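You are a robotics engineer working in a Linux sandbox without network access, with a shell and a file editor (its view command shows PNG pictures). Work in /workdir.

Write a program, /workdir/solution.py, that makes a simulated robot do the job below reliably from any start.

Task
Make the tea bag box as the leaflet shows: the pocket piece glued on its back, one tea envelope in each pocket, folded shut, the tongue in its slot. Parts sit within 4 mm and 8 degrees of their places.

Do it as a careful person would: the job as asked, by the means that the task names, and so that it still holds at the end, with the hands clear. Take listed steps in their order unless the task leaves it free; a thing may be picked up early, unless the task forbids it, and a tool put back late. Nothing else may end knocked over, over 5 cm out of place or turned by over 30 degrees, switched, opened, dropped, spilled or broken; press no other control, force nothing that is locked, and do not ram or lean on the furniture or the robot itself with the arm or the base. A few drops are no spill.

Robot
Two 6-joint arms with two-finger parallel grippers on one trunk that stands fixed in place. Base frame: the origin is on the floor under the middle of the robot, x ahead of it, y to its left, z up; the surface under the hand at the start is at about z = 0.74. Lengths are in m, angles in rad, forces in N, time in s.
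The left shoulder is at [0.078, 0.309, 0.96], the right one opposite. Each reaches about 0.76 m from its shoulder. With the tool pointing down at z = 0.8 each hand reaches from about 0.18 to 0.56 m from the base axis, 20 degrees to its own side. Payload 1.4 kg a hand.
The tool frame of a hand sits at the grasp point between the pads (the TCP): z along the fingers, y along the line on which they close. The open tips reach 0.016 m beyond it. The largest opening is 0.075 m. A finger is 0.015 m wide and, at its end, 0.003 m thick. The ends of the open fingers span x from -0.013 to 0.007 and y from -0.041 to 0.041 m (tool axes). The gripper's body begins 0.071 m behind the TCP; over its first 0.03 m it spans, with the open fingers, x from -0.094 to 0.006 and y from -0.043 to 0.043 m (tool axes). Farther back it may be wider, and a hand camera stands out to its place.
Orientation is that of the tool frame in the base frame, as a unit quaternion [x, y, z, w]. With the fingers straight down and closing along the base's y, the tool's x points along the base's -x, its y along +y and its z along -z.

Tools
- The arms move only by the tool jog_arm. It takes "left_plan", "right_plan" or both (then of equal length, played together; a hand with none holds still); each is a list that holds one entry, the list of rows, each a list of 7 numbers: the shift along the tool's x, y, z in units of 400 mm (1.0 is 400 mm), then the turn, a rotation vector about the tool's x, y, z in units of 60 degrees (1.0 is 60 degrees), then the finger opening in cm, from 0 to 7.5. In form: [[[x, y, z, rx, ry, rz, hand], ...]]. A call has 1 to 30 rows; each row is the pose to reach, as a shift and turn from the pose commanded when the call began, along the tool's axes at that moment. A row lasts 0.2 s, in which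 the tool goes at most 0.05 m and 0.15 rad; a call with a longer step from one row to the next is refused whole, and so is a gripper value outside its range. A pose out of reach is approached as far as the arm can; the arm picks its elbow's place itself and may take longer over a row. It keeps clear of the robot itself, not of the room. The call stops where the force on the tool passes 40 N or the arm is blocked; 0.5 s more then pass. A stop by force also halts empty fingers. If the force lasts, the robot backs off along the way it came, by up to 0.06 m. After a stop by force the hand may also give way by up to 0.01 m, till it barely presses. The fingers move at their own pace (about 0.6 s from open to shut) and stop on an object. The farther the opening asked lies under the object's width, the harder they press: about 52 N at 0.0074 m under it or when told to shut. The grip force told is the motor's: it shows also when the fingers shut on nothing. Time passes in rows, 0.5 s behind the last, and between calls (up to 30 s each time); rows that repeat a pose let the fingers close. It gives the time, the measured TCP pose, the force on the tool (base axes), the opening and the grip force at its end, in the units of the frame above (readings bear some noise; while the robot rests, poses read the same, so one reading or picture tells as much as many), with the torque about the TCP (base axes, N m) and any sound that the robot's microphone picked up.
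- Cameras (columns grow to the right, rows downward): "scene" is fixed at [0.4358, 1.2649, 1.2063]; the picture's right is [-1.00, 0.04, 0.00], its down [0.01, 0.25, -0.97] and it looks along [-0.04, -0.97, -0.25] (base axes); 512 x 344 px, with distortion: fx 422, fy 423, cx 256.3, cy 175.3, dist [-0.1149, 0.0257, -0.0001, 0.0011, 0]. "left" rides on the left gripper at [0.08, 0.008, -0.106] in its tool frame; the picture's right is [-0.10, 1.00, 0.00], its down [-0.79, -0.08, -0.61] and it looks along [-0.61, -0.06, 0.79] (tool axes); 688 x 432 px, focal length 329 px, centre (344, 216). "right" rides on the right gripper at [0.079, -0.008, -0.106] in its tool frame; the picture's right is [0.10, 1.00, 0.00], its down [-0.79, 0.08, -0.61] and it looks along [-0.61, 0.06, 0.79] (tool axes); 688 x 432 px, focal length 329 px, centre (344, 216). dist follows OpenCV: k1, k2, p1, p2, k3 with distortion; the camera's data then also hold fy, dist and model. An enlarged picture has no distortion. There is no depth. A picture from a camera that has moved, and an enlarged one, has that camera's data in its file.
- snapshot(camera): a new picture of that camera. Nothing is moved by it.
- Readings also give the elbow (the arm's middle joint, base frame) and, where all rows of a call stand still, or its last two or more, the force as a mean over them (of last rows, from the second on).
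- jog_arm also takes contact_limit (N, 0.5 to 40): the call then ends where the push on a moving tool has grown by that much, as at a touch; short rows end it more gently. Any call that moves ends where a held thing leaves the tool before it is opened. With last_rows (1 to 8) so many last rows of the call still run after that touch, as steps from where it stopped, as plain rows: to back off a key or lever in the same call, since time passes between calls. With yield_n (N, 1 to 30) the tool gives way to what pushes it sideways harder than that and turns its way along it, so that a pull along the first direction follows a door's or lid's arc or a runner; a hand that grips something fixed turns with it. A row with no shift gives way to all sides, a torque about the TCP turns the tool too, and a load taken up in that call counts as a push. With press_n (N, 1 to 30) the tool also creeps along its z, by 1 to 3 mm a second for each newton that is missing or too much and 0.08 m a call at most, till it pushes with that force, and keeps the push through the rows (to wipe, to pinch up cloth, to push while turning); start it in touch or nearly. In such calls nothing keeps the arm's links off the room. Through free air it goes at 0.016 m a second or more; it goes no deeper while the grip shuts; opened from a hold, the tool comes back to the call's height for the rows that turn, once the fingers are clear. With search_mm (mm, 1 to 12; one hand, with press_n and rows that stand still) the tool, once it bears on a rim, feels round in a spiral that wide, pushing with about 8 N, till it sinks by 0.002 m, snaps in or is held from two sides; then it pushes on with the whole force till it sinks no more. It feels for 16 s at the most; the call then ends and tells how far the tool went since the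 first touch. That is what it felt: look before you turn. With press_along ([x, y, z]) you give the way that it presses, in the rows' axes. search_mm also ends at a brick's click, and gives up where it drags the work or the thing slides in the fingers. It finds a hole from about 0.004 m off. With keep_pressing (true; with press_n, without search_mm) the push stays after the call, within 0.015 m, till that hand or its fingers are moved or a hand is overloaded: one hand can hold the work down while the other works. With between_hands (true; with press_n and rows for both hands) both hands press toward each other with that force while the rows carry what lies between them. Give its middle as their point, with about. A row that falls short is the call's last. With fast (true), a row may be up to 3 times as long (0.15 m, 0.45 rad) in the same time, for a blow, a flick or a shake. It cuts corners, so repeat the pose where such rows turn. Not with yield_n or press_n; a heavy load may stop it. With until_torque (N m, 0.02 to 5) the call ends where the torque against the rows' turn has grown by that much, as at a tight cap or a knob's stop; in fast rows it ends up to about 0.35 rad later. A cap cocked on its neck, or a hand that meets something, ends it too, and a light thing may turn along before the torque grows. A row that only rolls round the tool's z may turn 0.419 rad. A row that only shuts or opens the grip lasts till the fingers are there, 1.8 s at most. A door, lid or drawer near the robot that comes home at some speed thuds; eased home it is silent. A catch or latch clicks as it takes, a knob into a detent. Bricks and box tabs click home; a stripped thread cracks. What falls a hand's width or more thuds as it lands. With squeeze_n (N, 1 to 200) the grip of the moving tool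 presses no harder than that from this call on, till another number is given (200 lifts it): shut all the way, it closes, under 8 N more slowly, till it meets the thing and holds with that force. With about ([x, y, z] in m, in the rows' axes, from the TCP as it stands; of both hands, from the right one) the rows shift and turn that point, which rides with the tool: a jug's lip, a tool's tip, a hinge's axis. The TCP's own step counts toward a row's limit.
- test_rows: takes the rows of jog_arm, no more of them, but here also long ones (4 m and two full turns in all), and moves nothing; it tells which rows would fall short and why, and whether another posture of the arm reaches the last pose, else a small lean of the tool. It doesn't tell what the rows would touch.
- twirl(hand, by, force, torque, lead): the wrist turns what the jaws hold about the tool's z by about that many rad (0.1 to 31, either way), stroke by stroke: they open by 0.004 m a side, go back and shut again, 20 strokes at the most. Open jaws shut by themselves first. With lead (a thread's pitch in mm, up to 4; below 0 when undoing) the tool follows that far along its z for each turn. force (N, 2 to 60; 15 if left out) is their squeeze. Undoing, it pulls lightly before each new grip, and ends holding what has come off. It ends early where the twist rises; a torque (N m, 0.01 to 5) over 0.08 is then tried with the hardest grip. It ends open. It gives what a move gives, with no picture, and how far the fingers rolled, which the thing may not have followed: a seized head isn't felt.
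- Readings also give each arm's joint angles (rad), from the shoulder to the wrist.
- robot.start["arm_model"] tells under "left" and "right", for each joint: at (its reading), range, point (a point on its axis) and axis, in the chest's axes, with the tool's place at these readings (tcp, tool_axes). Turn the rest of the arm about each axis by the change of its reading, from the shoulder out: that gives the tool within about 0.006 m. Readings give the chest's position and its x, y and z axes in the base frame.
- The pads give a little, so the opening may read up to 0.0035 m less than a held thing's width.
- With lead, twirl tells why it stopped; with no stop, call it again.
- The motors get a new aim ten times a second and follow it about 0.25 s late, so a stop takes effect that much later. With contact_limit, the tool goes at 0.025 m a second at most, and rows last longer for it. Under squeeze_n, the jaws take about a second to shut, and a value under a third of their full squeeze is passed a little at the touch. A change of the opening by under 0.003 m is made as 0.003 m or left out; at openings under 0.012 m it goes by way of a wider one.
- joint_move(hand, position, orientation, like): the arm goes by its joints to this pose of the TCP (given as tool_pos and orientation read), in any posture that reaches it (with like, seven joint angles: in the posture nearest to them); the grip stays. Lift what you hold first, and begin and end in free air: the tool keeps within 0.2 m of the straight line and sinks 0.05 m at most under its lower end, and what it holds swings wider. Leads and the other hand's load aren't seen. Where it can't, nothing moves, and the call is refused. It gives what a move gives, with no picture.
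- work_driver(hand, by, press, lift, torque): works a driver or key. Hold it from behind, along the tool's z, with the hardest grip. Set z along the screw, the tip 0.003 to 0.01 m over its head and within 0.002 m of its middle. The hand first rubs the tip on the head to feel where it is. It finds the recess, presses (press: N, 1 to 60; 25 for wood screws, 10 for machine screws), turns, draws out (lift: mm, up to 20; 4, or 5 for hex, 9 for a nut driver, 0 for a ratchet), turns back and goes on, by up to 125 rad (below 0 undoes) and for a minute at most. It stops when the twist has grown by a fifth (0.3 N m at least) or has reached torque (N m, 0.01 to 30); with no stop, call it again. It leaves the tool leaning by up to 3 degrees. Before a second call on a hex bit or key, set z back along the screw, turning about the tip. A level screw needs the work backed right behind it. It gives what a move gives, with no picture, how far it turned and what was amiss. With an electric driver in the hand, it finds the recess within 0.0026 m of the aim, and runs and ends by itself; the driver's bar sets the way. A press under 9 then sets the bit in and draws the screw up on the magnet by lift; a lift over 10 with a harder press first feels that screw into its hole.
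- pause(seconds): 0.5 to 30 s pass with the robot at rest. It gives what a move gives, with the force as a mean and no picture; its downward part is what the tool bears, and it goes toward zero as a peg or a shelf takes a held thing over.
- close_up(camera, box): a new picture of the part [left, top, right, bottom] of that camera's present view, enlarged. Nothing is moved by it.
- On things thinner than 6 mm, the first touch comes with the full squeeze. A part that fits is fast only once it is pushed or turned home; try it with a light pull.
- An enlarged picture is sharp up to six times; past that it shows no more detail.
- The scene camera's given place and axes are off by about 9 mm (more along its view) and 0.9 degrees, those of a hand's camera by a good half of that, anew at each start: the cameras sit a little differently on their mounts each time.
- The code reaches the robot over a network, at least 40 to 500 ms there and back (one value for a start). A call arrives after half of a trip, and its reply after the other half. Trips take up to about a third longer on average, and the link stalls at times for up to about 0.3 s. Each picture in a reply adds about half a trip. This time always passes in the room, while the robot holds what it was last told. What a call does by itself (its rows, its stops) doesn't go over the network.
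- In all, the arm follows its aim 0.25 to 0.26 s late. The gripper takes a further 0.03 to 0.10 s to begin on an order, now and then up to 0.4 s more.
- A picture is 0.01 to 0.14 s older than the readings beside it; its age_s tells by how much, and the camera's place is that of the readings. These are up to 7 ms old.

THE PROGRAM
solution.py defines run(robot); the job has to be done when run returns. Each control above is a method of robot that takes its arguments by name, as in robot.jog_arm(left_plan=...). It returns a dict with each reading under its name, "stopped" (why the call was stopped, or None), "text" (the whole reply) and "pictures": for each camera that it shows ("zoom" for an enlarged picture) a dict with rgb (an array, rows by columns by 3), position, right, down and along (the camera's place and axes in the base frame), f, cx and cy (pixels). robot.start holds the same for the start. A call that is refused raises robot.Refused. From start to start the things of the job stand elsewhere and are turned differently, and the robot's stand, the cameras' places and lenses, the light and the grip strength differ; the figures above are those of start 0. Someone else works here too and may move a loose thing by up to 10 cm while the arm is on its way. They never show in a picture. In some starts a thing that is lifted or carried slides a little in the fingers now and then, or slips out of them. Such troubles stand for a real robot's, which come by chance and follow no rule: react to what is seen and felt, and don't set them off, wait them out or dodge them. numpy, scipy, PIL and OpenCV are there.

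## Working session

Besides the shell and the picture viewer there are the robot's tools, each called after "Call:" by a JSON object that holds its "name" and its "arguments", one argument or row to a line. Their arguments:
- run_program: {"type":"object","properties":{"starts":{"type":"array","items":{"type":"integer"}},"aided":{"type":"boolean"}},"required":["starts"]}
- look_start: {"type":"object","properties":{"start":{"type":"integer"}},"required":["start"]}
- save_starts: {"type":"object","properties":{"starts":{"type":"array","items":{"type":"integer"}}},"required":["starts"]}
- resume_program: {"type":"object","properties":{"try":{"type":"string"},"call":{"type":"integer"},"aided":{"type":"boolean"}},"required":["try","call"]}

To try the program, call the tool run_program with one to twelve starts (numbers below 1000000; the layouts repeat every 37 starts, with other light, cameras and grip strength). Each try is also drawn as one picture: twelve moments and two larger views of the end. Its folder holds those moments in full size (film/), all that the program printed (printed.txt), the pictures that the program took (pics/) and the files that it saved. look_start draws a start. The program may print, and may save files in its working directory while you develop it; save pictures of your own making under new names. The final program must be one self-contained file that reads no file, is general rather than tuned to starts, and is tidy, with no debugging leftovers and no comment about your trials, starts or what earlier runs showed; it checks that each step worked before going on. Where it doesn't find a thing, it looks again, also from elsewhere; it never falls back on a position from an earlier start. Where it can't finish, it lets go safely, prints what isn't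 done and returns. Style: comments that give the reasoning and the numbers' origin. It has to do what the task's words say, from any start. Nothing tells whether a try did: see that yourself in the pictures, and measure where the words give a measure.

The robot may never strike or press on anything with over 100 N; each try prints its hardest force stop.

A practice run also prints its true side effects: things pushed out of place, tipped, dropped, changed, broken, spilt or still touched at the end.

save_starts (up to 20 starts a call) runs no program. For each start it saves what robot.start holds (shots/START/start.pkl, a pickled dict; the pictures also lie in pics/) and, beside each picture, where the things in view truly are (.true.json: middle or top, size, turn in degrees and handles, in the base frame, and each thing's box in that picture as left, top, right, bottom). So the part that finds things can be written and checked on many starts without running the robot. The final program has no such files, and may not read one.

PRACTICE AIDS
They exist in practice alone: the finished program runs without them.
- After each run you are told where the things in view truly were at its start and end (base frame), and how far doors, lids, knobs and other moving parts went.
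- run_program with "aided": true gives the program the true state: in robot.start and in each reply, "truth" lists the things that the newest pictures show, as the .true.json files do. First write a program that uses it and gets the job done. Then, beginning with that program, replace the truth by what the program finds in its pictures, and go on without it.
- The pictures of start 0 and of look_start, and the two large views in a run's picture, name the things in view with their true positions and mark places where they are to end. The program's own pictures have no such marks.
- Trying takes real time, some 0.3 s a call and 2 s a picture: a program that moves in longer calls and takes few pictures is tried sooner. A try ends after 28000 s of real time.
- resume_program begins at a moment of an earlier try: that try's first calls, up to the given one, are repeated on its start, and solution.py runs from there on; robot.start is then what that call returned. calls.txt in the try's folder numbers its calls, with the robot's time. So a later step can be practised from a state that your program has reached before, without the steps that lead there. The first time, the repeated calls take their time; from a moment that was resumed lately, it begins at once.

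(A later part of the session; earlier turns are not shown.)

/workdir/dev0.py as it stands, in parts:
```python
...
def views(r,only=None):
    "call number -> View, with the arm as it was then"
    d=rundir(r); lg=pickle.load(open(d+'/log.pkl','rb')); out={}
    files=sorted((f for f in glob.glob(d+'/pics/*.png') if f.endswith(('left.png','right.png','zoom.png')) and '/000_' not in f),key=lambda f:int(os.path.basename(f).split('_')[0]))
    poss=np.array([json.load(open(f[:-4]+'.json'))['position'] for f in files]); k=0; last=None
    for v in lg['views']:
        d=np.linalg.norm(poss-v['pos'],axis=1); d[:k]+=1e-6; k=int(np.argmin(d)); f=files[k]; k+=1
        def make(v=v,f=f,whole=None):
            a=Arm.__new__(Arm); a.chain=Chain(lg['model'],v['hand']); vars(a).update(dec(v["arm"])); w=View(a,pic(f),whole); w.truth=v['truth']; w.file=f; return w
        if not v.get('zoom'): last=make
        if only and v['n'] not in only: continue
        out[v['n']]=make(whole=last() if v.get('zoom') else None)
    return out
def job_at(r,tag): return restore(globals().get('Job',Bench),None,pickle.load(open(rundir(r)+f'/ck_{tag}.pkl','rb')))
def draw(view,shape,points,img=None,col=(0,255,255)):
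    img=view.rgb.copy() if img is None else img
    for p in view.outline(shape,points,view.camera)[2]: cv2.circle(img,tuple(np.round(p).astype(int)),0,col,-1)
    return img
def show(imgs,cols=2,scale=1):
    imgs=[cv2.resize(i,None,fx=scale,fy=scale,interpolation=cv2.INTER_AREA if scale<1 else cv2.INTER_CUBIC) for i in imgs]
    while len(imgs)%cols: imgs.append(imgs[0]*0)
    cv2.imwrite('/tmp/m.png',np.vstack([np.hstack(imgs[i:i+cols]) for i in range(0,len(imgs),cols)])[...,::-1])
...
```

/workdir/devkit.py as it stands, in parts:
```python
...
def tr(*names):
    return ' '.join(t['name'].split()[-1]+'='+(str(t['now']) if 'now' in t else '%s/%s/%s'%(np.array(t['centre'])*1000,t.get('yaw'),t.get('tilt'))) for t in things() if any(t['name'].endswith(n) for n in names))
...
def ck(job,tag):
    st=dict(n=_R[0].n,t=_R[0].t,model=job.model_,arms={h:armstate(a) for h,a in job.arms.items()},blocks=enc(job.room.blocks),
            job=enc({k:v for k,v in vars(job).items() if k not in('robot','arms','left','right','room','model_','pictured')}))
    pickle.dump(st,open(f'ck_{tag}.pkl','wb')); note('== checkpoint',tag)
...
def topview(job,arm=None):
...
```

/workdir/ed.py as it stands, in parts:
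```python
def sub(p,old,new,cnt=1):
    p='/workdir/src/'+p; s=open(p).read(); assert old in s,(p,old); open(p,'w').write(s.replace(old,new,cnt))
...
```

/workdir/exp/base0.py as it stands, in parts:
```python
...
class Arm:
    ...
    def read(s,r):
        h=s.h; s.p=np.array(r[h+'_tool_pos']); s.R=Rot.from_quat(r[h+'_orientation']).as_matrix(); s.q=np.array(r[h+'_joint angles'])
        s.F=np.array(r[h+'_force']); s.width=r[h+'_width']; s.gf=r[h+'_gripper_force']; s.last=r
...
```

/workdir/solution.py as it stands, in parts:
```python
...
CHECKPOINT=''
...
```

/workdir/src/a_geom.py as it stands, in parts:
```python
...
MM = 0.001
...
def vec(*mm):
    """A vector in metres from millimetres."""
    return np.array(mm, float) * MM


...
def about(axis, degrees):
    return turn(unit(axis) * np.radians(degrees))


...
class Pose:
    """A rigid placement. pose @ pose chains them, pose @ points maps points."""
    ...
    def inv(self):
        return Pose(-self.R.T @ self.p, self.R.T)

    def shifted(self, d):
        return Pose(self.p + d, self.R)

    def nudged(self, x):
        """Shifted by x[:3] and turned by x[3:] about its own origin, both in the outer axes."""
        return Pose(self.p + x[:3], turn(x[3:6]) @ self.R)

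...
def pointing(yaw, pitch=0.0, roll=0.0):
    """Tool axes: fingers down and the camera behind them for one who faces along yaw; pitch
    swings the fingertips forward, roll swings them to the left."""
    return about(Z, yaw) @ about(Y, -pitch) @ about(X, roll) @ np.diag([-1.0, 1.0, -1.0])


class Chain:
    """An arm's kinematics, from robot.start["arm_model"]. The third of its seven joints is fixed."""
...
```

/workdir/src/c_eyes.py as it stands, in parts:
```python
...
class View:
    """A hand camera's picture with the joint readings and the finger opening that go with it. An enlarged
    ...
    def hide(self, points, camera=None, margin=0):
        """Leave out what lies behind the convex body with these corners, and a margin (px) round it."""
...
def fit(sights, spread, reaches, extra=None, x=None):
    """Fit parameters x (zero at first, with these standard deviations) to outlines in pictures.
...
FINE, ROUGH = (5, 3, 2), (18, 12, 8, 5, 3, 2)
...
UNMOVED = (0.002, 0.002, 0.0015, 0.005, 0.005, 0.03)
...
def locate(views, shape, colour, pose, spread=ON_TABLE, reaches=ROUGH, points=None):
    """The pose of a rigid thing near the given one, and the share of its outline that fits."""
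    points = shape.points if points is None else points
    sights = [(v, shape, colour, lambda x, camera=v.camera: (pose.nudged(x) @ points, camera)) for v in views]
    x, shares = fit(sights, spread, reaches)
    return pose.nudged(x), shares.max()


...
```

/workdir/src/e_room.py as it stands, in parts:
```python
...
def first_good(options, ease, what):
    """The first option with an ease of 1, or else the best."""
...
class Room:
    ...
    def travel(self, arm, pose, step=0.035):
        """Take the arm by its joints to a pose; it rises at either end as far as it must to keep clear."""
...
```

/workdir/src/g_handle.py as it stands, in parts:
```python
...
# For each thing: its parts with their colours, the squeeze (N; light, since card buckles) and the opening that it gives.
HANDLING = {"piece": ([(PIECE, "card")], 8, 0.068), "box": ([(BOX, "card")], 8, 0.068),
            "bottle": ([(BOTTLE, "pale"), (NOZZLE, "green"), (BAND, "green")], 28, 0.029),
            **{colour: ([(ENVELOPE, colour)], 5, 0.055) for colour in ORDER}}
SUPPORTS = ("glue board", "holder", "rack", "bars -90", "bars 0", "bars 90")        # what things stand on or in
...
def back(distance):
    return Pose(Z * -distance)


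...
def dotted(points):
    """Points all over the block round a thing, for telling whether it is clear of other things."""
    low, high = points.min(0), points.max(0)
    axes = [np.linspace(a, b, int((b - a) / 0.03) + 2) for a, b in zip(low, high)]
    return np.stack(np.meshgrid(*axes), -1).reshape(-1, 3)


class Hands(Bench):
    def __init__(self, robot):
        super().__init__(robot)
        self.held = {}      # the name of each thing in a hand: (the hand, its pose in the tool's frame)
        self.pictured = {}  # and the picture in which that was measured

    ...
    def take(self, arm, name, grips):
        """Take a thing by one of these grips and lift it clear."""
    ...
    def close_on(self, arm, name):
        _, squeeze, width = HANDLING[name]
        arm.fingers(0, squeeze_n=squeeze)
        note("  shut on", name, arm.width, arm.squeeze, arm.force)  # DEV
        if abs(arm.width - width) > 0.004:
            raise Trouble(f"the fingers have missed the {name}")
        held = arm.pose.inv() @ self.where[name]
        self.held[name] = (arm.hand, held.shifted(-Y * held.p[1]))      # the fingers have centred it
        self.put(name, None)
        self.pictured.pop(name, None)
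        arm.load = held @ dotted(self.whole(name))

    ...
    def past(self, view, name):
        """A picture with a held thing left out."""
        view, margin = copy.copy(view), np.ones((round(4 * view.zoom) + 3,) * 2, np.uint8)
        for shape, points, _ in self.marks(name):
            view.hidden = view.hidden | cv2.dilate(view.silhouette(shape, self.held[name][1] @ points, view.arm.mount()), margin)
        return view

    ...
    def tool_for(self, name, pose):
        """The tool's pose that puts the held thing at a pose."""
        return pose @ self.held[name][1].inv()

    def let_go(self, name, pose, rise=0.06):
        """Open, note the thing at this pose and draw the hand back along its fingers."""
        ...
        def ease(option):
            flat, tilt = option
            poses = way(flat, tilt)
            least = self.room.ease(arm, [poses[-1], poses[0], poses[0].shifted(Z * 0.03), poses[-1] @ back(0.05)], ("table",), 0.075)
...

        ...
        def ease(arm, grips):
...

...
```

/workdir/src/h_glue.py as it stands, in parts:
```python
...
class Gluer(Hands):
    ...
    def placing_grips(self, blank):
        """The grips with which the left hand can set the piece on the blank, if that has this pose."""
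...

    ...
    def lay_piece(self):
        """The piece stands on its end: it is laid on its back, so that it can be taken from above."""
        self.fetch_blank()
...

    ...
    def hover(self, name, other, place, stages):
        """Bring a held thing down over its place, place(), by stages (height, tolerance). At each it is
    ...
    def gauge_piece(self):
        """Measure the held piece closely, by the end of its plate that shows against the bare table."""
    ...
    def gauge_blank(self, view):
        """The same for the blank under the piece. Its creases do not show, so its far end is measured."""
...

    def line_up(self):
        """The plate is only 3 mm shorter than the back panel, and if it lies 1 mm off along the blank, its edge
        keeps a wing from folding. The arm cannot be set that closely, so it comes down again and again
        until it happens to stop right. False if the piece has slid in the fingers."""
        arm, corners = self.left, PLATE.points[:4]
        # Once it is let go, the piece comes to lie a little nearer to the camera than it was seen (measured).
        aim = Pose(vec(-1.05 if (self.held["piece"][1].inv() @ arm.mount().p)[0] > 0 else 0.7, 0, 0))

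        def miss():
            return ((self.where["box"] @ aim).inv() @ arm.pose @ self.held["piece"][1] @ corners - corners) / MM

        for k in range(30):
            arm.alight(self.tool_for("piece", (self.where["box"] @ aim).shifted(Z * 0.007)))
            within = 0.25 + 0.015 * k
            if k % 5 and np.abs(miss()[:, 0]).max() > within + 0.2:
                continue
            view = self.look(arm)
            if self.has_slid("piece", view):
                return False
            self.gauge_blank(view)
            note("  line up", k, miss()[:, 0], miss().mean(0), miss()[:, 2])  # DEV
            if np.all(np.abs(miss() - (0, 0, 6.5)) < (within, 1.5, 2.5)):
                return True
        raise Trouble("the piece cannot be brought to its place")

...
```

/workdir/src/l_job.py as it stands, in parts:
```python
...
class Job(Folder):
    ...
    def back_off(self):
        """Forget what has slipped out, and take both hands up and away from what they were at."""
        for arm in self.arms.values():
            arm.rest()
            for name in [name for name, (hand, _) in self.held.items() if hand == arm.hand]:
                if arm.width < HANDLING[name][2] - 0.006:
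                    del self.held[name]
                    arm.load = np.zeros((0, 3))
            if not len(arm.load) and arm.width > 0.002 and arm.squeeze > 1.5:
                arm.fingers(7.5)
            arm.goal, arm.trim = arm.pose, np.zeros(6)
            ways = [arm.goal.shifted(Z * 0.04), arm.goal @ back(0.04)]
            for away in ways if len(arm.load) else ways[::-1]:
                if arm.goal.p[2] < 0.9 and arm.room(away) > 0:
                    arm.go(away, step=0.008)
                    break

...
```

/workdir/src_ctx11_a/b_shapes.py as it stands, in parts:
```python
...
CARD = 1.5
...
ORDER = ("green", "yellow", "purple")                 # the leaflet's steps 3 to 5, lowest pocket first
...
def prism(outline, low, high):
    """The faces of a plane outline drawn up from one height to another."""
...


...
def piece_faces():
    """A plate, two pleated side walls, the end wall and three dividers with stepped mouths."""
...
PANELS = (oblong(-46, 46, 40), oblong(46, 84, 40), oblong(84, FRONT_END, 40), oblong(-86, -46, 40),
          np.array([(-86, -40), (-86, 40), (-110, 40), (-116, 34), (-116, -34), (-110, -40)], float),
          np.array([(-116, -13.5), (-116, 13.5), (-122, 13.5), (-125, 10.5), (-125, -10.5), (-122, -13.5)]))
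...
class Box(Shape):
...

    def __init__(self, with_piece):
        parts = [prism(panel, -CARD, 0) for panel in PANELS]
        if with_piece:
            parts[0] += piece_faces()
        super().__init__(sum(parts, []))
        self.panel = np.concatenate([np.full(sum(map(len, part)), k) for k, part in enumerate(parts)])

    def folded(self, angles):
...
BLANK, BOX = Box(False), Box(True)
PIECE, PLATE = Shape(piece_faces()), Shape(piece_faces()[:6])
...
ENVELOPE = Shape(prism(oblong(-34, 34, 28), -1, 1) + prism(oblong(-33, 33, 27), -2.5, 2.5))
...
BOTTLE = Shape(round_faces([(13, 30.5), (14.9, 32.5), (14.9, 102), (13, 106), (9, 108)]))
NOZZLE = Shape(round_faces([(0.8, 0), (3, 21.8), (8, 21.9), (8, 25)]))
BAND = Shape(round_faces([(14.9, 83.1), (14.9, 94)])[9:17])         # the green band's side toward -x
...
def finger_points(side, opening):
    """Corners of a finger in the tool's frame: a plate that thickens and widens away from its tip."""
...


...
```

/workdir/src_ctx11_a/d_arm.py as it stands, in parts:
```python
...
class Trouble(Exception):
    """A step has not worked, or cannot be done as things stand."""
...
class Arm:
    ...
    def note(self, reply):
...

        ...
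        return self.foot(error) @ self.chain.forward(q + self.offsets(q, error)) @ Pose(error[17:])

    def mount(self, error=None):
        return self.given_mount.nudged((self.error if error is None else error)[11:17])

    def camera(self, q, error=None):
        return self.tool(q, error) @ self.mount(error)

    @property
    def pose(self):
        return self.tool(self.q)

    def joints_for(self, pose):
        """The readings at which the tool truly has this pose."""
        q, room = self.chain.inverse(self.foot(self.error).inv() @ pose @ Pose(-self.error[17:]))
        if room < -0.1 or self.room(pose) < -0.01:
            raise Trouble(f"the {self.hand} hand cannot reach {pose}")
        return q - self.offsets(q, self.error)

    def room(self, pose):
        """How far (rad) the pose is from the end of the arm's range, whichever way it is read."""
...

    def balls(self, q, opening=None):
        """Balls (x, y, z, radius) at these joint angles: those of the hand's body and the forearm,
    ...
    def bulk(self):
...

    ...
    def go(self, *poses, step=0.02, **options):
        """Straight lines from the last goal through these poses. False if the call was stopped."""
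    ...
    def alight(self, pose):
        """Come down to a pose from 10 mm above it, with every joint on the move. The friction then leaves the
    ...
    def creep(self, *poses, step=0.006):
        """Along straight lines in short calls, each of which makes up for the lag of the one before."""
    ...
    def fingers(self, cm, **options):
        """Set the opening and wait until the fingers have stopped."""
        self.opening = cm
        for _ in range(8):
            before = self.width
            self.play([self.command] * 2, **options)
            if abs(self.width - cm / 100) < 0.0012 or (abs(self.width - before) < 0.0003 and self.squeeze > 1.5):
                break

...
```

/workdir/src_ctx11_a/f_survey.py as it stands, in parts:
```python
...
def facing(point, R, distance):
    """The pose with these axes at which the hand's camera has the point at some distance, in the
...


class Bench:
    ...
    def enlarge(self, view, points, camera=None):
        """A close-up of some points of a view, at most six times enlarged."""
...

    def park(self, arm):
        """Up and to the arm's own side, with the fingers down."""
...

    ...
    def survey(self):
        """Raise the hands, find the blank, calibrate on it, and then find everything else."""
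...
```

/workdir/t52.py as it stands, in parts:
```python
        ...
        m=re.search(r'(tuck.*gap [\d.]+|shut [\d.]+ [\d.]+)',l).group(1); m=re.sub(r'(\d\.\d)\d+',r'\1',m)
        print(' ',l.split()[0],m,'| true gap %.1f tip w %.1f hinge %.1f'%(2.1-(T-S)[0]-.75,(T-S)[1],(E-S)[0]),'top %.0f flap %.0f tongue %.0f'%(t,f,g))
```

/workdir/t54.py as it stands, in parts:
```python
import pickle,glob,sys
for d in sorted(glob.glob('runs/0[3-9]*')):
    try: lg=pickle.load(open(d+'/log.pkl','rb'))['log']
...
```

```bash
cd /workdir; cat > t55.py <<'E'
exec(open('dev0.py').read())
run='073_start6'; job=job_at(run,'s4'); V=views(run,{411,412,426,427,441,442,491,492})
def fromload(a):
    P=dotted(PIECE.points); A=a.load; pa,pb=P.mean(0),A.mean(0); R=Rotation.align_vectors(A-pb,P-pa)[0].as_matrix(); return Pose(pb-R@pa,R)
held=fromload(V[427].arm); job.held['piece']=('left',held); ims=[]
b0=job.where['box']
for n in (427,442,492):
    vs=[job.past(V[k],'piece') for k in (n-1,n)]
    for du in (-2.5,0,2.5):
        b=b0@Pose(vec(du,0,0))
        b=locate(vs[:1],BLANK,'card',b,UNMOVED)[0]
        b,share=locate(vs,BLANK,'card',b,[0.003]*3+[0.015]*3,ROUGH[1:]); print(n,du,b0.inv()@b,share,'piece',(b.inv()@V[n].arm.pose@held).p/MM)
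    if n!=442: ims+=[draw(v,BLANK,b@BLANK.points) for v in vs]
show(ims,2)
E
python3 t55.py
```

```text
427 -2.5 ([ 1.6 -0.3 -1.4] mm, [ 0.4 -0.   0.2] deg) 0.9758064516129032 piece [-1.54 -0.19 11.27]
427 0 ([ 1.6 -0.3 -1.4] mm, [ 0.4 -0.   0.2] deg) 0.9758064516129032 piece [-1.54 -0.2  11.27]
427 2.5 ([ 1.6 -0.3 -1.4] mm, [ 0.4 -0.   0.2] deg) 0.9758064516129032 piece [-1.54 -0.2  11.27]
442 -2.5 ([-0.7 -0.1 -1.9] mm, [ 0.4 -0.4  0.1] deg) 0.9919354838709677 piece [ 1.99 -0.04  9.47]
442 0 ([-0.7 -0.1 -1.9] mm, [ 0.4 -0.4  0.1] deg) 0.9919354838709677 piece [ 1.94 -0.03  9.47]
442 2.5 ([-0.6 -0.1 -1.9] mm, [ 0.4 -0.4  0.1] deg) 0.9919354838709677 piece [ 1.89 -0.03  9.46]
492 -2.5 ([ 0.  -0.  -1.6] mm, [ 0.5 -0.3  0. ] deg) 0.984 piece [-1.    0.88  7.55]
492 0 ([ 0.1 -0.  -1.6] mm, [ 0.5 -0.3  0. ] deg) 0.9841269841269841 piece [-1.07  0.88  7.54]
492 2.5 ([ 0.3 -0.  -1.6] mm, [ 0.5 -0.3  0. ] deg) 0.976 piece [-1.26  0.89  7.52]
```

View /tmp/m.png

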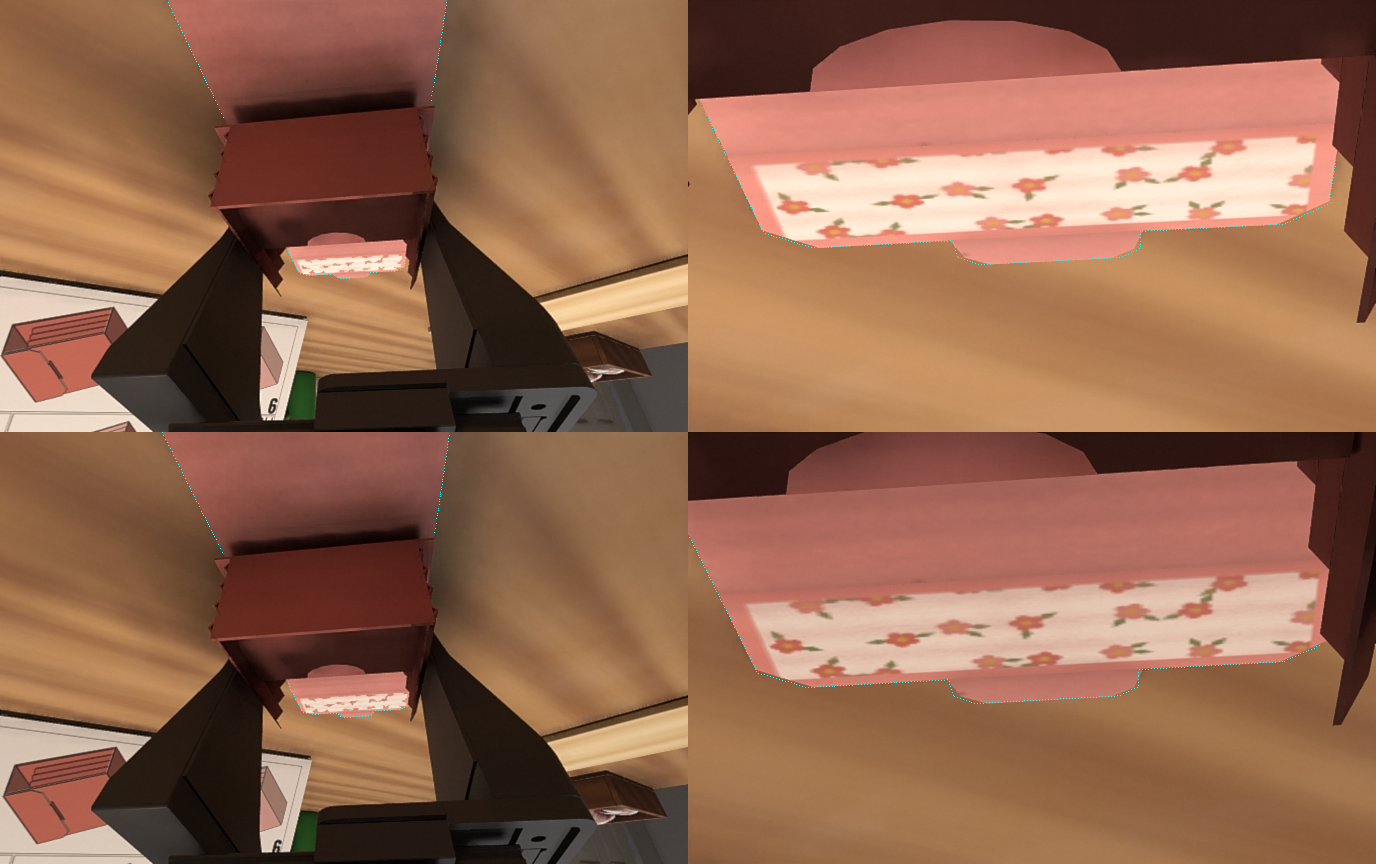

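```bash
cd /workdir; cp -r src src_ctx12_a; cat src/f_survey.py
```

```text
# ------------------------------------------------------------------------------------------------
# Finding the things, and calibrating the arms on the flat blank.
# ------------------------------------------------------------------------------------------------
UPRIGHT = about(Y, 90)          # x down, and z (the inside, or the label) level
BOARD_TOP = TABLE + 0.008
# How each thing can stand or lie: its shape and its pose, apart from its place and heading.
STANCES = {
    "box": [(BLANK, Pose(Z * (TABLE + CARD * MM)))],
    "piece": [(PIECE, Pose(Z * (BOARD_TOP + 0.0445), UPRIGHT)), (PIECE, Pose(Z * TABLE))],
    "bottle": [(HOLSTERED, Pose(Z * (BOARD_TOP + 0.012)))],
    "hole": [(HOLE, Pose(Z * (BOARD_TOP + 0.012)))],
    **{colour: [(RACKED, Pose(Z * (BOARD_TOP + 0.034), UPRIGHT)), (ENVELOPE, Pose(Z * (TABLE + 0.0025)))]
       for colour in ORDER}}
COLOURS = {"box": "card", "piece": "card", "bottle": "pale", "hole": "dark", **{colour: colour for colour in ORDER}}


BLANK_ENDS = [np.array([(u, v, 0) for v in range(-30, 31, 10)]) * MM for u in (-116, FRONT_END)]
BLANK_MARKS = np.array([(u, v, 0) for u in (-116, 25, FRONT_END) for v in (-40, 40)]) * MM


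def facing(point, R, distance):
    """The pose with these axes at which the hand's camera has the point at some distance, in the
    upper middle of its picture (22 degrees off the fingers' line), where the fingers hide nothing."""
    return Pose(point - R @ (vec(80, 0, -106) + distance * np.array([-0.375, 0, 0.927])), R)


class Bench:
    """The two arms, the room, and where each thing was last seen."""

    def __init__(self, robot):
        self.robot = robot
        self.arms = {hand: Arm(robot, hand) for hand in ("left", "right")}
        self.left, self.right = self.arms["left"], self.arms["right"]
        self.room = Room(self.arms)
        self.where = {}
        self.angles = FLAT.copy()       # the creases' angles, degrees
        self.glued = False

    def stance(self, name, pose):
        """The shape that a thing shows in a pose, and the pose set exactly upright or flat."""
        shape, stance = max(STANCES[name], key=lambda entry: entry[1].R[2] @ pose.R[2])
        return shape, Pose((*pose.p[:2], stance.p[2]), about(Z, heading(pose.R[:, 1]) - 90) @ stance.R)

    def model(self, name, pose):
        """The shape that a thing shows in a pose, and its points."""
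        if name == "box":
            shape = BOX if self.glued else BLANK
            return shape, shape.folded(self.angles)
        shape = self.stance(name, pose)[0]
        return shape, shape.points

    def put(self, name, pose):
        """Note where a thing is; None if it is in a hand or has become part of the box."""
        if name in ORDER and pose is not None and pose.R[0, 2] > 0.5:
            pose = pose @ Pose(R=about(X, 180))         # in the rack, the labels face the robot
        self.where[name] = pose
        self.room.blocks.pop(name, None)
        if pose is not None:
            self.room.blocks[name] = block(pose, self.model(name, pose)[1])

    def look(self, arm):
        view, other = arm.look(), self.room.other(arm)
        corners = np.array([(x, y, z) for x in (-1, 1) for y in (-1, 1) for z in (-1, 1)]) * 0.85
        for ball in other.bulk():
            view.hide(ball[:3] + corners * ball[3])
        return view

    def enlarge(self, view, points, camera=None):
        """A close-up of some points of a view, at most six times enlarged."""
        size, pixels = np.array(view.hidden.shape[::-1]), view.pixels(points, camera)
        half = size / 2 * np.clip(np.max((np.ptp(pixels, axis=0) + 16) / size), 1 / 6, 1)
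        middle = np.clip((pixels.min(0) + pixels.max(0)) / 2, half, size - half)
        reply = self.robot.close_up(camera=view.arm.hand, box=[int(n) for n in np.r_[middle - half, middle + half]])
        return View(view.arm, reply["pictures"]["zoom"], view)

    def park(self, arm):
        """Up and to the arm's own side, with the fingers down."""
        self.room.travel(arm, Pose((0.27, np.sign(arm.chain.base[1]) * 0.33, 0.98), pointing(0, 10)))

    def plausible(self, name, p):
        """Whether a thing can be at p. At first the glue board is on the blank's left and the rack on
        its right; later nothing is behind the leaflet's foot, whose drawings would pass for parts."""
        if "far side" in self.room.blocks:
            return 0.15 < p[0] < self.room.blocks["far side"][0].p[0] - self.room.blocks["far side"][1][0] - 0.04 and abs(p[1]) < 0.6
        if name == "box" or "box" not in self.where:
            return name == "box" and 0.2 < p[0] < 0.65 and abs(p[1]) < 0.28
        dx, dy = (p - self.where["box"].p)[:2]
        if name == "bottle":
            return "piece" in self.where and 0.06 < np.linalg.norm((p - self.where["piece"].p)[:2]) < 0.25 and -0.1 < dx < 0.2 and 0.14 < dy < 0.42
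        return abs(dx) < 0.2 and 0.13 < (dy if name == "piece" else -dy) < 0.42

    def spot(self, view, name, stances=None):
        """(score, pose) of the best match for a thing anywhere in a picture; the score is 0 if none."""
        colour, best = COLOURS[name], (0.0, None)
        mask = view.mask(colour)
        if name == "box" or name in ORDER:             # white labels and the flap's white lining
            mask |= view.mask("white") & cv2.dilate(mask, np.ones((15, 15), np.uint8))
        for _, stance in stances or STANCES[name]:
            shape, points = self.model(name, stance)
            turns = [0] if name in ("bottle", "hole") else range(0, 180 if name in ORDER else 360, 10)
            tried = []
            for overlap, pose in search(view, shape, points, mask, [stance], turns, lambda p: self.plausible(name, p)):
                if overlap < 0.4 or len(tried) == 4:
                    break
                if any(np.linalg.norm(pose.minus(p) * (20, 20, 20, 1, 1, 1)) < 0.6 for p in tried):
                    continue
                tried.append(pose)
                pose, share = locate([view], shape, colour, pose, ROUGHLY_ON_TABLE, points=points)
                if name != "box" or self.right_way_round(view, pose):
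                    score = share * min(1, overlap / 0.7) * min(1, 0.2 + view.shown(pose @ points))
                    best = max(best, (score, pose), key=lambda entry: entry[0])
        return best

    def right_way_round(self, view, pose):
        """The blank's two ends look much alike in outline, but the flap's inside is mostly white."""
        lining = np.array([(u, v, 0) for u in range(-110, -90, 2) for v in range(-30, 31, 2)]) * MM
        lining = pose @ panel_frames(self.angles)[FLAP + 1] @ lining
        white = sample(view.mask("white"), view.pixels(lining), 0).mean()
        return white > 0.2 * max(view.shown(lining), 0.4) or (self.glued and view.shown(lining) < 0.4)

    def survey_poses(self, arm):
        """Views of the whole table from high up, the likeliest first."""
        side = np.sign(arm.chain.base[1])
        return [Pose((x, side * y, z), pointing(side * yaw, pitch)) for x, y, z, yaw, pitch in (
            (0.28, 0.17, 0.98, 0, 0), (0.34, 0.27, 1.0, 0, 10), (0.25, 0.26, 1.0, -40, -5),
            (0.36, 0.15, 1.0, 35, 5), (0.4, 0.2, 1.02, -20, 20))]

    def find(self, names, arms, untouched=False):
        """Look over the table until each of the named things has been seen well."""
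        best = {name: (0.0, None) for name in names}
        for k in range(5):
            for arm in arms:
                if all(score > 0.7 for score, _ in best.values()):
                    break
                try:
                    self.room.travel(arm, self.survey_poses(arm)[k])
                except Trouble:
                    continue
                view = self.look(arm)
                for name in names:
                    if best[name][0] > 0.85:
                        continue
                    best[name] = max(best[name], self.spot(view, name, STANCES[name][:1] if untouched else None), key=lambda entry: entry[0])
                    note("  spot", arm.hand, name, *best[name])  # DEV
                    if best[name][0] > 0.45:
                        self.put(name, best[name][1])
        for name, (score, _) in best.items():
            if score <= 0.45:
                raise Trouble(f"the {name} is not to be seen")

    def sight(self, view, name):
        """Bring a thing's pose up to date from a picture; returns how far it was from where it was thought."""
        before = self.where[name]
        shape, points = self.model(name, before)
        pose, share = locate([view], shape, COLOURS[name], self.stance(name, before)[1], points=points)
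        if np.linalg.norm(pose.p - before.p) < 0.008 and share > 0.5:
            # It has not been moved, so what this picture leaves open is to stay as it was.
            pose, share = max((pose, share - 0.1), locate([view], shape, COLOURS[name], self.stance(name, before)[1], UNMOVED, points=points),
                              key=lambda entry: entry[1])
        elif share < 0.7:
            score, found = self.spot(view, name)
            if score > max(share, 0.5):
                shape, points = self.model(name, found)
                pose, share = locate([view], shape, COLOURS[name], self.stance(name, found)[1], points=points)
        note("  sight", name, share, pose, pose.minus(before)[:3] / MM)  # DEV
        if share < 0.5:
            raise Trouble(f"the {name} is not where it was")
        self.put(name, pose)
        return np.linalg.norm(self.where[name] @ points - before @ points, axis=1).mean()

    def close_look(self, arm, name):
        """A picture of a thing from close by."""
        points = self.where[name] @ self.model(name, self.where[name])[1]
        middle, beside = (points.min(0) + points.max(0)) / 2, self.room.other(arm).bulk()
        ahead = heading(middle - arm.chain.base)
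        poses = [facing(middle, pointing(ahead + yaw, pitch), distance)
                 for distance in (0.24, 0.28) for yaw in (0, -30, 30, -60, 60) for pitch in (10, 25, 40)]
        self.room.travel(arm, first_good(poses, lambda p: self.room.ease(arm, [p], beside=beside) / 1.5, f"look at the {name}"))
        return self.look(arm)

    def survey(self):
        """Raise the hands, find the blank, calibrate on it, and then find everything else."""
        for arm in self.arms.values():
            arm.opening = 7.5
            arm.go(arm.pose.shifted(Z * np.clip(0.95 - arm.pose.p[2], 0.001, 0.15)))
        self.find(["box"], [self.left, self.right])
        # Until they have been seen, the things on the boards are given all the space they can be in.
        x, y, _ = self.where["box"].p
        self.room.blocks.update({"left side": block(Pose(), [(0.2, y + 0.11, 0.7), (1.0, 0.8, 0.87)]),
                                 "right side": block(Pose(), [(0.2, y - 0.11, 0.7), (1.0, -0.8, 0.82)]),
                                 "middle": block(Pose(), [(0.2, -0.8, 0.7), (1.0, 0.8, 0.76)]),
                                 "leaflet": block(Pose((x + 0.17, y, TABLE), about(Y, 25)), [(0, -0.4, 0), (0.3, 0.4, 0.3)])})
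        self.calibrate()
        self.find(["piece"], [self.left], True)
        # The bottle is pale and hard to pick out from afar: it is looked at where it should be, behind the piece.
        self.put("bottle", Pose((*(self.where["piece"] @ vec(0, 0, -124.6))[:2], BOARD_TOP + 0.012)))
        self.sight(self.close_look(self.left, "bottle"), "bottle")
        self.find(ORDER, [self.right], True)
        del self.room.blocks["right side"], self.room.blocks["middle"]
        self.note_boards()

    def note_boards(self):
        """The boards (300 x 120 mm) lie under their things. The leaflet's stand (420 mm wide, leaning
        back) and the tea things are behind and beside them; all of that space is left alone."""
        where, blocks = self.where, self.room.blocks
        bottle, far, near = where["bottle"].p, where["green"].p, where["yellow"].p
        glue = Pose((*bottle[:2], TABLE), about(Z, heading(bottle - where["piece"] @ vec(0, 0, 18))))
        rack = Pose((*(far + near)[:2] / 2, TABLE), about(Z, heading(far - near)))
        blocks["holder"] = block(glue, [vec(-22, -22, 0), vec(22, 22, 50)])
        glue = glue @ Pose(vec(-85, 0, 0))
        blocks["glue board"], blocks["rack"] = block(glue, BOARD.points), block(rack, BOARD.points)
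        for u in (-90, 0, 90):
            blocks[f"bars {u}"] = block(rack, [vec(u - 10, -36, 0), vec(u + 10, 36, 26)])
        x, y = (glue.p + rack.p)[:2] / 2
        blocks["leaflet"] = block(Pose((x + 0.17, y - 0.07, TABLE), about(Y, 25)), [(0, -0.25, 0), (0.3, 0.25, 0.3)])
        blocks["far side"] = block(Pose(), [(x + 0.23, -0.7, 0.7), (1.0, 0.8, 0.9)])
        blocks["left side"] = block(Pose(), [(0.2, glue.p[1] + 0.13, 0.7), (1.0, 0.8, 0.80)])

    def views_of_blank(self, arm, count):
        """[(view, the pixels of the blank's marks)], in postures that differ as much as they can. Both ends of
        the blank have to show, and the first view leaves the widest margin round it."""
        other, view, found, taken = self.room.other(arm), self.look(arm), [], []
        for k in range(count + 4):
            if k < 2:
                blank, margin = self.where["box"], 18 if k else 45
                corners = blank @ (np.array([(u, v, 0) for u in (-124 - margin, 173 + margin)
                                             for v in (-40 - margin, 0, 40 + margin)]) * MM)
                poses = [facing(blank @ vec(u, v, 0), pointing(yaw, pitch, roll), distance) for u, v, yaw, pitch, roll, distance
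                         in np.random.default_rng(0).uniform((-50, -40, -150, -45, -50, 0.19), (100, 40, 150, 50, 50, 0.35), (2500, 6))]
                # From behind x = 0.18 the plate under the arms would be in the way.
                poses = [p for p in poses if (p @ arm.mount()).p[0] > 0.18 and arm.room(p) > 0.15]
                shown = np.array([view.shown(corners, p @ arm.mount()) for p in poses])
                poses = [(s, p) for s, p in zip(shown, poses)
                         if s > 0.6 and self.room.ease(arm, [p], beside=other.bulk()) > 1.5]
                if not poses:
                    raise Trouble(f"the {arm.hand} hand has no room to look at the blank")
                shown, joints = np.array([s for s, _ in poses]), np.array([arm.joints_for(p) for _, p in poses])
            if taken:
                apart = np.linalg.norm((joints[:, None] - taken) * (2, 1.5, 1.5, 1, 1, 0.5), axis=2).min(1)
                choice = np.argmax(apart * shown ** 3)
            else:
                choice = np.argmax(shown - 0.2 * np.array([p.R[2, 2] for _, p in poses]))
            taken.append(joints[choice])
            self.room.travel(arm, poses[choice][1])
            view = self.look(arm)
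            score, pose = self.spot(view, "box")
            if score > 0.5:
                pose, share = locate([view], BLANK, "card", pose, (0.02, 0.02, 0.02, 0.05, 0.05, 0.1))
                if k == 0:
                    self.put("box", self.stance("box", pose)[1])
                if share > 0.8 and min(view.shown(pose @ end) for end in BLANK_ENDS) > 0.4:
                    found.append((view, view.pixels(pose @ BLANK_MARKS)))
            note("  view", arm.hand, len(poses), shown[choice], score, pose, len(found))  # DEV
            if len(found) == count:
                break
        if len(found) < count - 3:
            raise Trouble("the blank is not where it was seen")
        return found

    def fit_errors(self, seen):
        """Fit both arms' errors and the blank's place to the blank's corners in many pictures, and to
        the fingertips, which show how the cameras sit on the hands."""
        blank, n = self.where["box"], len(ERROR_SPREAD)
        part = {self.left: slice(0, n), self.right: slice(n, 2 * n)}
        tips = [(views[0], fingertips(views)) for views in ([view for view, _ in seen if view.arm is arm] for arm in part)]
        spread = np.r_[ERROR_SPREAD, ERROR_SPREAD, 0.03, 0.03, 0.1]

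        def blank_at(x):
            return Pose((*(blank.p[:2] + x[-3:-1]), TABLE + CARD * MM), about(Z, blank.yaw + np.degrees(x[-1])))

        def misses(x):
            """In units of their scatter: 1 px for the corners, since the joints have play."""
            result = [view.pixels(blank_at(x) @ BLANK_MARKS, view.arm.camera(view.q, x[part[view.arm]])) - pixels
                      for view, pixels in seen]
            for view, pixels in tips:
                a, b = view.pixels([apex(-1, view.opening), apex(1, view.opening)], view.arm.mount(x[part[view.arm]])) - pixels
                result.append(np.r_[(a + b) / 0.3, (a - b) / 0.5])
            return result

        x = np.zeros(len(spread))
        for loss in ("linear", "soft_l1"):
            x = spread * least_squares(lambda s: np.concatenate([m.ravel() for m in misses(s * spread)] + [s]),
                                       x / spread, loss=loss, f_scale=2, max_nfev=6).x
        scatter = [np.sqrt(np.mean(m ** 2)) for m in misses(x)[:len(seen)]]
        note("calibrated", blank_at(x), np.percentile(scatter, (50, 80, 100)), *misses(x)[len(seen):])  # DEV
        if np.percentile(scatter, 85) > 3:
            raise Trouble("the pictures of the blank do not agree")
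        for arm in part:
            arm.error = x[part[arm]]
            arm.goal = arm.tool(arm.command - arm.trim)
            note("  ", arm.hand, np.degrees(arm.error[:6]), arm.error[6:11] / MM, arm.error[11:14] / MM, np.degrees(arm.error[14:17]), arm.error[17:] / MM)  # DEV
        self.put("box", blank_at(x))

    def calibrate(self):
        seen = []
        for arm in (self.right, self.left):
            self.park(self.room.other(arm))
            seen += self.views_of_blank(arm, 12)
        self.fit_errors(seen)
```

```bash
cd /workdir; python3 - <<'E'
exec(open('/workdir/ed.py').read())
# --- a grip that cannot dent
sub('g_handle.py','''HANDLING = {"piece": ([(PIECE, "card")], 8, 0.068), "box": ([(BOX, "card")], 8, 0.068),
            "bottle": ([(BOTTLE, "pale"), (NOZZLE, "green"), (BAND, "green")], 28, 0.029),
            **{colour: ([(ENVELOPE, colour)], 5, 0.055) for colour in ORDER}}''','''HANDLING = {"piece": ([(PIECE, "card")], 8, 0.0676), "box": ([(BOX, "card")], 8, 0.0676),
            "bottle": ([(BOTTLE, "pale"), (NOZZLE, "green"), (BAND, "green")], 28, 0.0288),
            **{colour: ([(ENVELOPE, colour)], 5, 0.0556) for colour in ORDER}}
PAD_STIFFNESS = 52 / 0.0074     # N for each metre that the opening is asked under a thing's width''')
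sub('g_handle.py','''        _, squeeze, width = HANDLING[name]
        arm.fingers(0, squeeze_n=squeeze)
        note("  shut on", name, arm.width, arm.squeeze, arm.force)  # DEV
        if abs(arm.width - width) > 0.004:
''','''        """The limit on the squeeze is passed at the touch, enough to dent card. So the opening that is asked for
        is itself only as narrow as gives 5 N more than the limit."""
        _, squeeze, width = HANDLING[name]
        arm.fingers(100 * (width - (squeeze + 5) / PAD_STIFFNESS), squeeze_n=squeeze)
        note("  shut on", name, arm.width, arm.squeeze, arm.force)  # DEV
        if not arm.gripping or abs(arm.width - width) > 0.004:
''')
sub('g_handle.py','''        if arm.width < HANDLING[name][2] - 0.006:
            raise Trouble(f"the {name} has slipped out")''','''        if not arm.gripping:
            raise Trouble(f"the {name} has slipped out")''')
sub('l_job.py','''                if arm.width < HANDLING[name][2] - 0.006:''','''                if not arm.gripping:''')
sub('l_job.py','''            if not len(arm.load) and arm.width > 0.002 and arm.squeeze > 1.5:''','''            if not len(arm.load) and arm.opening > 0:''')
sub('d_arm.py','''    def joints_for(self, pose):''','''    @property
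    def gripping(self):
        return self.squeeze > 1.5 and self.width > 0.002

    def joints_for(self, pose):''')
sub('d_arm.py','''            if abs(self.width - cm / 100) < 0.0012 or (abs(self.width - before) < 0.0003 and self.squeeze > 1.5):''','''            if abs(self.width - before) < 0.0003 if self.squeeze > 1.5 else abs(self.width - cm / 100) < 0.0012:''')
# --- the other arm is left out of close-ups too
sub('f_survey.py','''    def look(self, arm):
        view, other = arm.look(), self.room.other(arm)
        corners = np.array([(x, y, z) for x in (-1, 1) for y in (-1, 1) for z in (-1, 1)]) * 0.85
        for ball in other.bulk():
            view.hide(ball[:3] + corners * ball[3])
        return view
''','''    def screened(self, view):
        """A view with the other arm left out."""
        other = self.room.other(view.arm)
        corners = np.array([(x, y, z) for x in (-1, 1) for y in (-1, 1) for z in (-1, 1)]) * 0.85
        for ball in other.balls(other.q)[0]:
            view.hide(ball[:3] + corners * ball[3])
        for side in (1, -1):
            view.hide(other.pose @ finger_points(side, other.width), None, 4)
        return view

    def look(self, arm):
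        return self.screened(arm.look())
''')
sub('f_survey.py','''        return View(view.arm, reply["pictures"]["zoom"], view)''','''        return self.screened(View(view.arm, reply["pictures"]["zoom"], view))''')
sub('b_shapes.py','''    def __init__(self, with_piece):
        parts = [prism(panel, -CARD, 0) for panel in PANELS]
        if with_piece:
            parts[0] += piece_faces()
        super().__init__(sum(parts, []))
        self.panel = np.concatenate([np.full(sum(map(len, part)), k) for k, part in enumerate(parts)])
''','''    def __init__(self, with_piece):
        parts = [prism(panel, -CARD, 0) for panel in PANELS] + [piece_faces() if with_piece else []]
        super().__init__(sum(parts, []))
        self.panel = np.concatenate([np.full(sum(map(len, part)), k % len(PANELS)) for k, part in enumerate(parts)])
''')
sub('h_glue.py','''    def line_up(self):''','''    def post_watch(self):
        """Set the right hand's camera to look across the blank, as nearly square to it as the arms allow."""
        arm, box = self.right, self.where["box"]
        beside = np.concatenate([self.left.bulk()] + [balls for h in (0, 0.04) for balls in self.left.balls(
            self.left.joints_for(self.tool_for("piece", box.shifted(Z * h))))])
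        poses = [facing(box @ vec(15, 0, 15), pointing(box.yaw + side + skew, pitch, roll), distance)
                 for skew in (0, 12, -12, 24, -24, 36, -36, 48, -48, 60, -60) for side in (90, -90)
                 for pitch in (33, 24, 42) for distance in (0.3, 0.35, 0.4) for roll in (0, 25, -25)]
        self.room.travel(arm, first_good(poses, lambda p: self.room.ease(arm, [p], beside=beside) / 1.5, "watch the piece"))

    def gauge_across(self, piece):
        """The pose of the piece on the blank, put right by the right hand's camera."""
        view, box = self.look(self.right), self.where["box"]

        def points(x):
            return box.nudged(x[2:]) @ np.r_[BLANK.points, piece.shifted((x[0], 0, x[1])) @ PIECE.points]

        def sights(views):
            return [(v, BOX, "card", lambda x: (points(x), camera)) for v in views]

        camera, spread = view.camera, (0.003, 0.002, 0.005, 0.005, 0.005, 0.02, 0.02, 0.02)
        x, shares = fit(sights([view]), spread, ROUGH)
        parts = [box.nudged(x[2:]) @ p for p in (BLANK.points[BLANK.points[:, 0] < -0.1], BLANK.points[BLANK.points[:, 0] > 0.16], piece @ PIECE.points)]
        x, shares = fit(sights([view] + [self.enlarge(view, part) for part in parts]), spread, ROUGH[2:], x=x)
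        note("  across", shares, piece.p / MM, x[:2] / MM, "cam", box.inv() @ camera.p / MM)  # DEV
        return piece.shifted((x[0], 0, x[1]))

    def line_up(self):''')
E
grep -n 'BOX\.\(panel\|points\)\|\.panel\b' src/*.py | cut -c1-140
cat > m30.py <<'E'
def main(job):
    if not CHECKPOINT:
        job.survey(); job.lay_piece(); ck(job,'s2')
    arm=job.left
    for trial in range(3):
        job.take(arm,'piece',job.placing_grips(job.where['box']))
        aside=first_good([arm.goal.shifted(Z*h) for h in (0.06,0.04,0.02)],lambda p:job.room.ease(arm,[p]),'raise'); arm.go(aside,step=0.01)
        job.gauge_piece()
        job.hover('piece','box',lambda:job.where['box'],((0.02,0.004),))
        job.post_watch()
        for k in range(3):
            arm.alight(job.tool_for('piece',job.where['box'].shifted(Z*0.007)))
            if k:
                view=job.look(arm); job.gauge_blank(view)
                P=job.where['box'].inv()@arm.pose@job.held['piece'][1]; Q=job.gauge_across(P)
                note('RES hover left',P,'right',Q.p/MM,'camera end',(job.where['box'].inv()@arm.camera(arm.q).p)[0]/MM)
        arm.fingers(7.5)
        F=Pose((*Q.p[:2],0),about(Z,Q.yaw)); F=job.gauge_across(F); note('RES dropped',F.p/MM,tr('box','piece'))
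        job.let_go('piece',job.where['box']@Pose((*F.p[:2],0),F.R),0.04); job.park(arm)
        F=job.gauge_across(F); note('RES free',F.p/MM)
        job.park(job.right); topview(job)
        # take it off again
        grip=job.placing_grips(job.where['box'])[0]; P=job.where['box']@Pose((*F.p[:2],0),F.R)
        job.room.travel(arm,P@grip@back(.05)); arm.creep(P@grip,step=.011); job.where['piece']=P; job.close_on(arm,'piece'); arm.go(arm.goal.shifted(Z*.03),step=.009)
        job.take=lambda *a:None
E
python3 build.py m30.py 073_start6 s2
```

```text
src/b_shapes.py:81:        self.panel = np.concatenate([np.full(sum(map(len, part)), k % len(PANELS)) for k, part in enumerate(parts)])
src/b_shapes.py:86:            points[self.panel == k] = frame @ self.points[self.panel == k]
resume 073_start6 call 184
```

Call:
{"name": "resume_program", "arguments": {
  "try": "073_start6",
  "call": 184,
  "aided": true
}}

```text
start 6: the program ran to its end; ended at 278 s after 23 calls; force stops 0; side effects: cozy pockets is still touched; picture: runs/074_start6/film.png
truly, at the start (base frame, m): tea bag box middle [0.51, 0.035, 0.741], turned -47.0 degrees; pleated pocket piece middle [0.454, 0.349, 0.792], turned -91.0 degrees; tea envelope middle [0.565, -0.205, 0.782], turned -85.0 degrees; tea envelope middle [0.385, -0.22, 0.782], turned -85.0 degrees; tea envelope middle [0.475, -0.212, 0.782], turned -85.0 degrees; tea bag box bottom middle [0.463, -0.009, 0.741], turned to 0.0 degrees (shut 90.0, open 0.0); tea bag box front middle [0.417, -0.053, 0.741], turned to 0.0 degrees (shut 90.0, open 0.0); tea bag box top middle [0.558, 0.081, 0.741], turned to 0.0 degrees (shut 90.0, open 0.0); tea bag box flap middle [0.583, 0.105, 0.741], turned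 to 0.0 degrees (shut 90.0, open 0.0); tea bag box tongue middle [0.598, 0.118, 0.741], turned to 0.0 degrees (shut 90.0, open 0.0); glue board middle [0.512, 0.348, 0.765], turned -91.0 degrees; craft glue middle [0.597, 0.346, 0.814], turned -91.0 degrees; sachet board middle [0.475, -0.212, 0.753], turned -85.0 degrees
truly, at the end (base frame, m): tea bag box middle [0.51, 0.035, 0.741], turned -47.0 degrees; pleated pocket piece middle [0.509, 0.034, 0.782], turned -47.0 degrees; tea envelope middle [0.565, -0.205, 0.782], turned -85.0 degrees; tea envelope middle [0.385, -0.22, 0.782], turned -85.0 degrees; tea envelope middle [0.475, -0.212, 0.782], turned -85.0 degrees; tea bag box bottom middle [0.463, -0.009, 0.741], turned to 0.0 degrees (shut 90.0, open 0.0); tea bag box top middle [0.558, 0.081, 0.741], turned to 0.0 degrees (shut 90.0, open 0.0); tea bag box flap middle [0.583, 0.105, 0.741], turned to 0.0 degrees (shut 90.0, open 0.0); tea bag box front middle [0.417, -0.053, 0.741], turned to 0.0 degrees (shut 90.0, open 0.0); tea bag box tongue middle [0.598, 0.118, 0.741], turned to 0.0 degrees (shut 90.0, open 0.0); sachet board middle [0.475, -0.212, 0.753], turned -85.0 degrees; glue board middle [0.512, 0.348, 0.765], turned -91.0 degrees; leaflet middle [0.834, -0.044, 0.873], turned -82.0 degrees; craft glue middle [0.597, 0.346, 0.814], turned -91.0 degrees
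truly, parts that move: tea bag box bottom turns from 90 (shut) to 0 (open) degrees: 0 at the start, 0 to 0 on the way, 0 at the end; tea bag box front turns from 90 (shut) to 0 (open) degrees: 0 at the start, 0 to 0 on the way, 0 at the end; tea bag box top turns from 90 (shut) to 0 (open) degrees: 0 at the start, 0 to 0 on the way, 0 at the end; tea bag box flap turns from 90 (shut) to 0 (open) degrees: 0 at the start, 0 to 0 on the way, 0 at the end; tea bag box tongue turns from 90 (shut) to 0 (open) degrees: 0 at the start, 0 to 0 on the way, 0 at the end
```

```bash
cd /workdir; ./o 074 260; grep -h 'yaw\|turned' /dev/null; grep -h 'DONE lay the pocket' runs/073*/out.txt | cut -c40-90
```

```text
/workdir/runs/074_start6
#197 t260   shut on piece 0.0675 10.2 [-1.2 0.1 2.7]
#201 t265   held piece 0.8531 ([-1.8 -0.5 25.8] mm, [177.4   0.7 -28.6] deg) [-0.16 -0.54 1.07] [-0.11 -1. 0.34]
#202 t265   gauge [0.82 0.79] [-0.35 0.08 0.61] [-0.22 -0.22 -0.13]
#206 t272   hover 0.02 0.5614 [-0.13 -0.54 1.46]
#207 t278    !! ['right hand out of reach, approached as far as the arm can: row 21 (row 21: the arm would meet the other arm; short by 0.014 m and 0.017 rad)']
#207 t278 CRASH Traceback (most recent call last):
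  File "solution.py", line 2306, in run
  File "solution.py", line 2346, in main
  File "solution.py", line 1578, in post_watch
  File "solution.py", line 841, in travel
<run_path>.Trouble: the right hand was stopped on its way

#207 t278 end cpu 2.0124
dy box=[346.  13. 741.]/-46.0/0 piece=[309. 180. 75
dy box=[497.  48. 741.]/-164.0/0 piece=[322. 174. 7
dy box=[431. 126. 741.]/125.0/0 piece=[324. 191. 75
dy box=[425.  23. 741.]/-64.0/0 piece=[289. 172. 75
dy box=[510.  35. 741.]/-47.0/0 piece=[320. 195. 75
dy box=[365. -49. 741.]/-110.0/0 piece=[344. 108. 7
```

```bash
cd /workdir; cat > t56.py <<'E'
exec(open('dev0.py').read())
import glob
for d in sorted(glob.glob('runs/0[3-9]*')):
    try: txt=open(d+'/out.txt').read()
    except Exception: continue
    for l in txt.split('\n'):
        if 'meet the other arm' in l:
            n=int(l.split()[0][1:]); lg=pickle.load(open(d+'/log.pkl','rb')); r=[e for e in lg['log'] if e[0]==n][0][3]; B={}
            for h in('left','right'):
                a=Arm.__new__(Arm); a.chain=Chain(lg['model'],h); a.error=np.zeros(20); a.load=np.zeros((0,3)); a.note(r); B[h]=(a,a.bulk())
            L,R=B['left'][1],B['right'][1]; g=np.linalg.norm(L[:,None,:3]-R[:,:3],axis=2)-L[:,3:]-R[:,3]; i,j=np.unravel_index(g.argmin(),g.shape)
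            print(d,n,l[l.index('(row'):][:80],'gap %.1f'%(g.min()/MM),i,j,B['left'][0].pose,B['right'][0].pose)
E
python3 t56.py
```

```text
Traceback (most recent call last):
  File "/workdir/t56.py", line 8, in <module>
    n=int(l.split()[0][1:]); lg=pickle.load(open(d+'/log.pkl','rb')); r=[e for e in lg['log'] if e[0]==n][0][3]; B={}
ValueError: invalid literal for int() with base 10: 'ight'
```

```bash
cd /workdir; sed -i "s/if 'meet the other arm' in l:/if 'meet the other arm' in l and l[0]=='#' and '!!' in l:/" t56.py; python3 t56.py
```

```text
Traceback (most recent call last):
  File "/workdir/t56.py", line 10, in <module>
    a=Arm.__new__(Arm); a.chain=Chain(lg['model'],h); a.error=np.zeros(20); a.load=np.zeros((0,3)); a.note(r); B[h]=(a,a.bulk())
                                                                                                    ~~~~~~^^^
  File "/workdir/src/d_arm.py", line 42, in note
    read = Pose(reply[self.hand + "_tool_pos"], Rotation.from_quat(reply[self.hand + "_orientation"]).as_matrix())
                      ^^^^^^^^^
AttributeError: 'Arm' object has no attribute 'hand'
```

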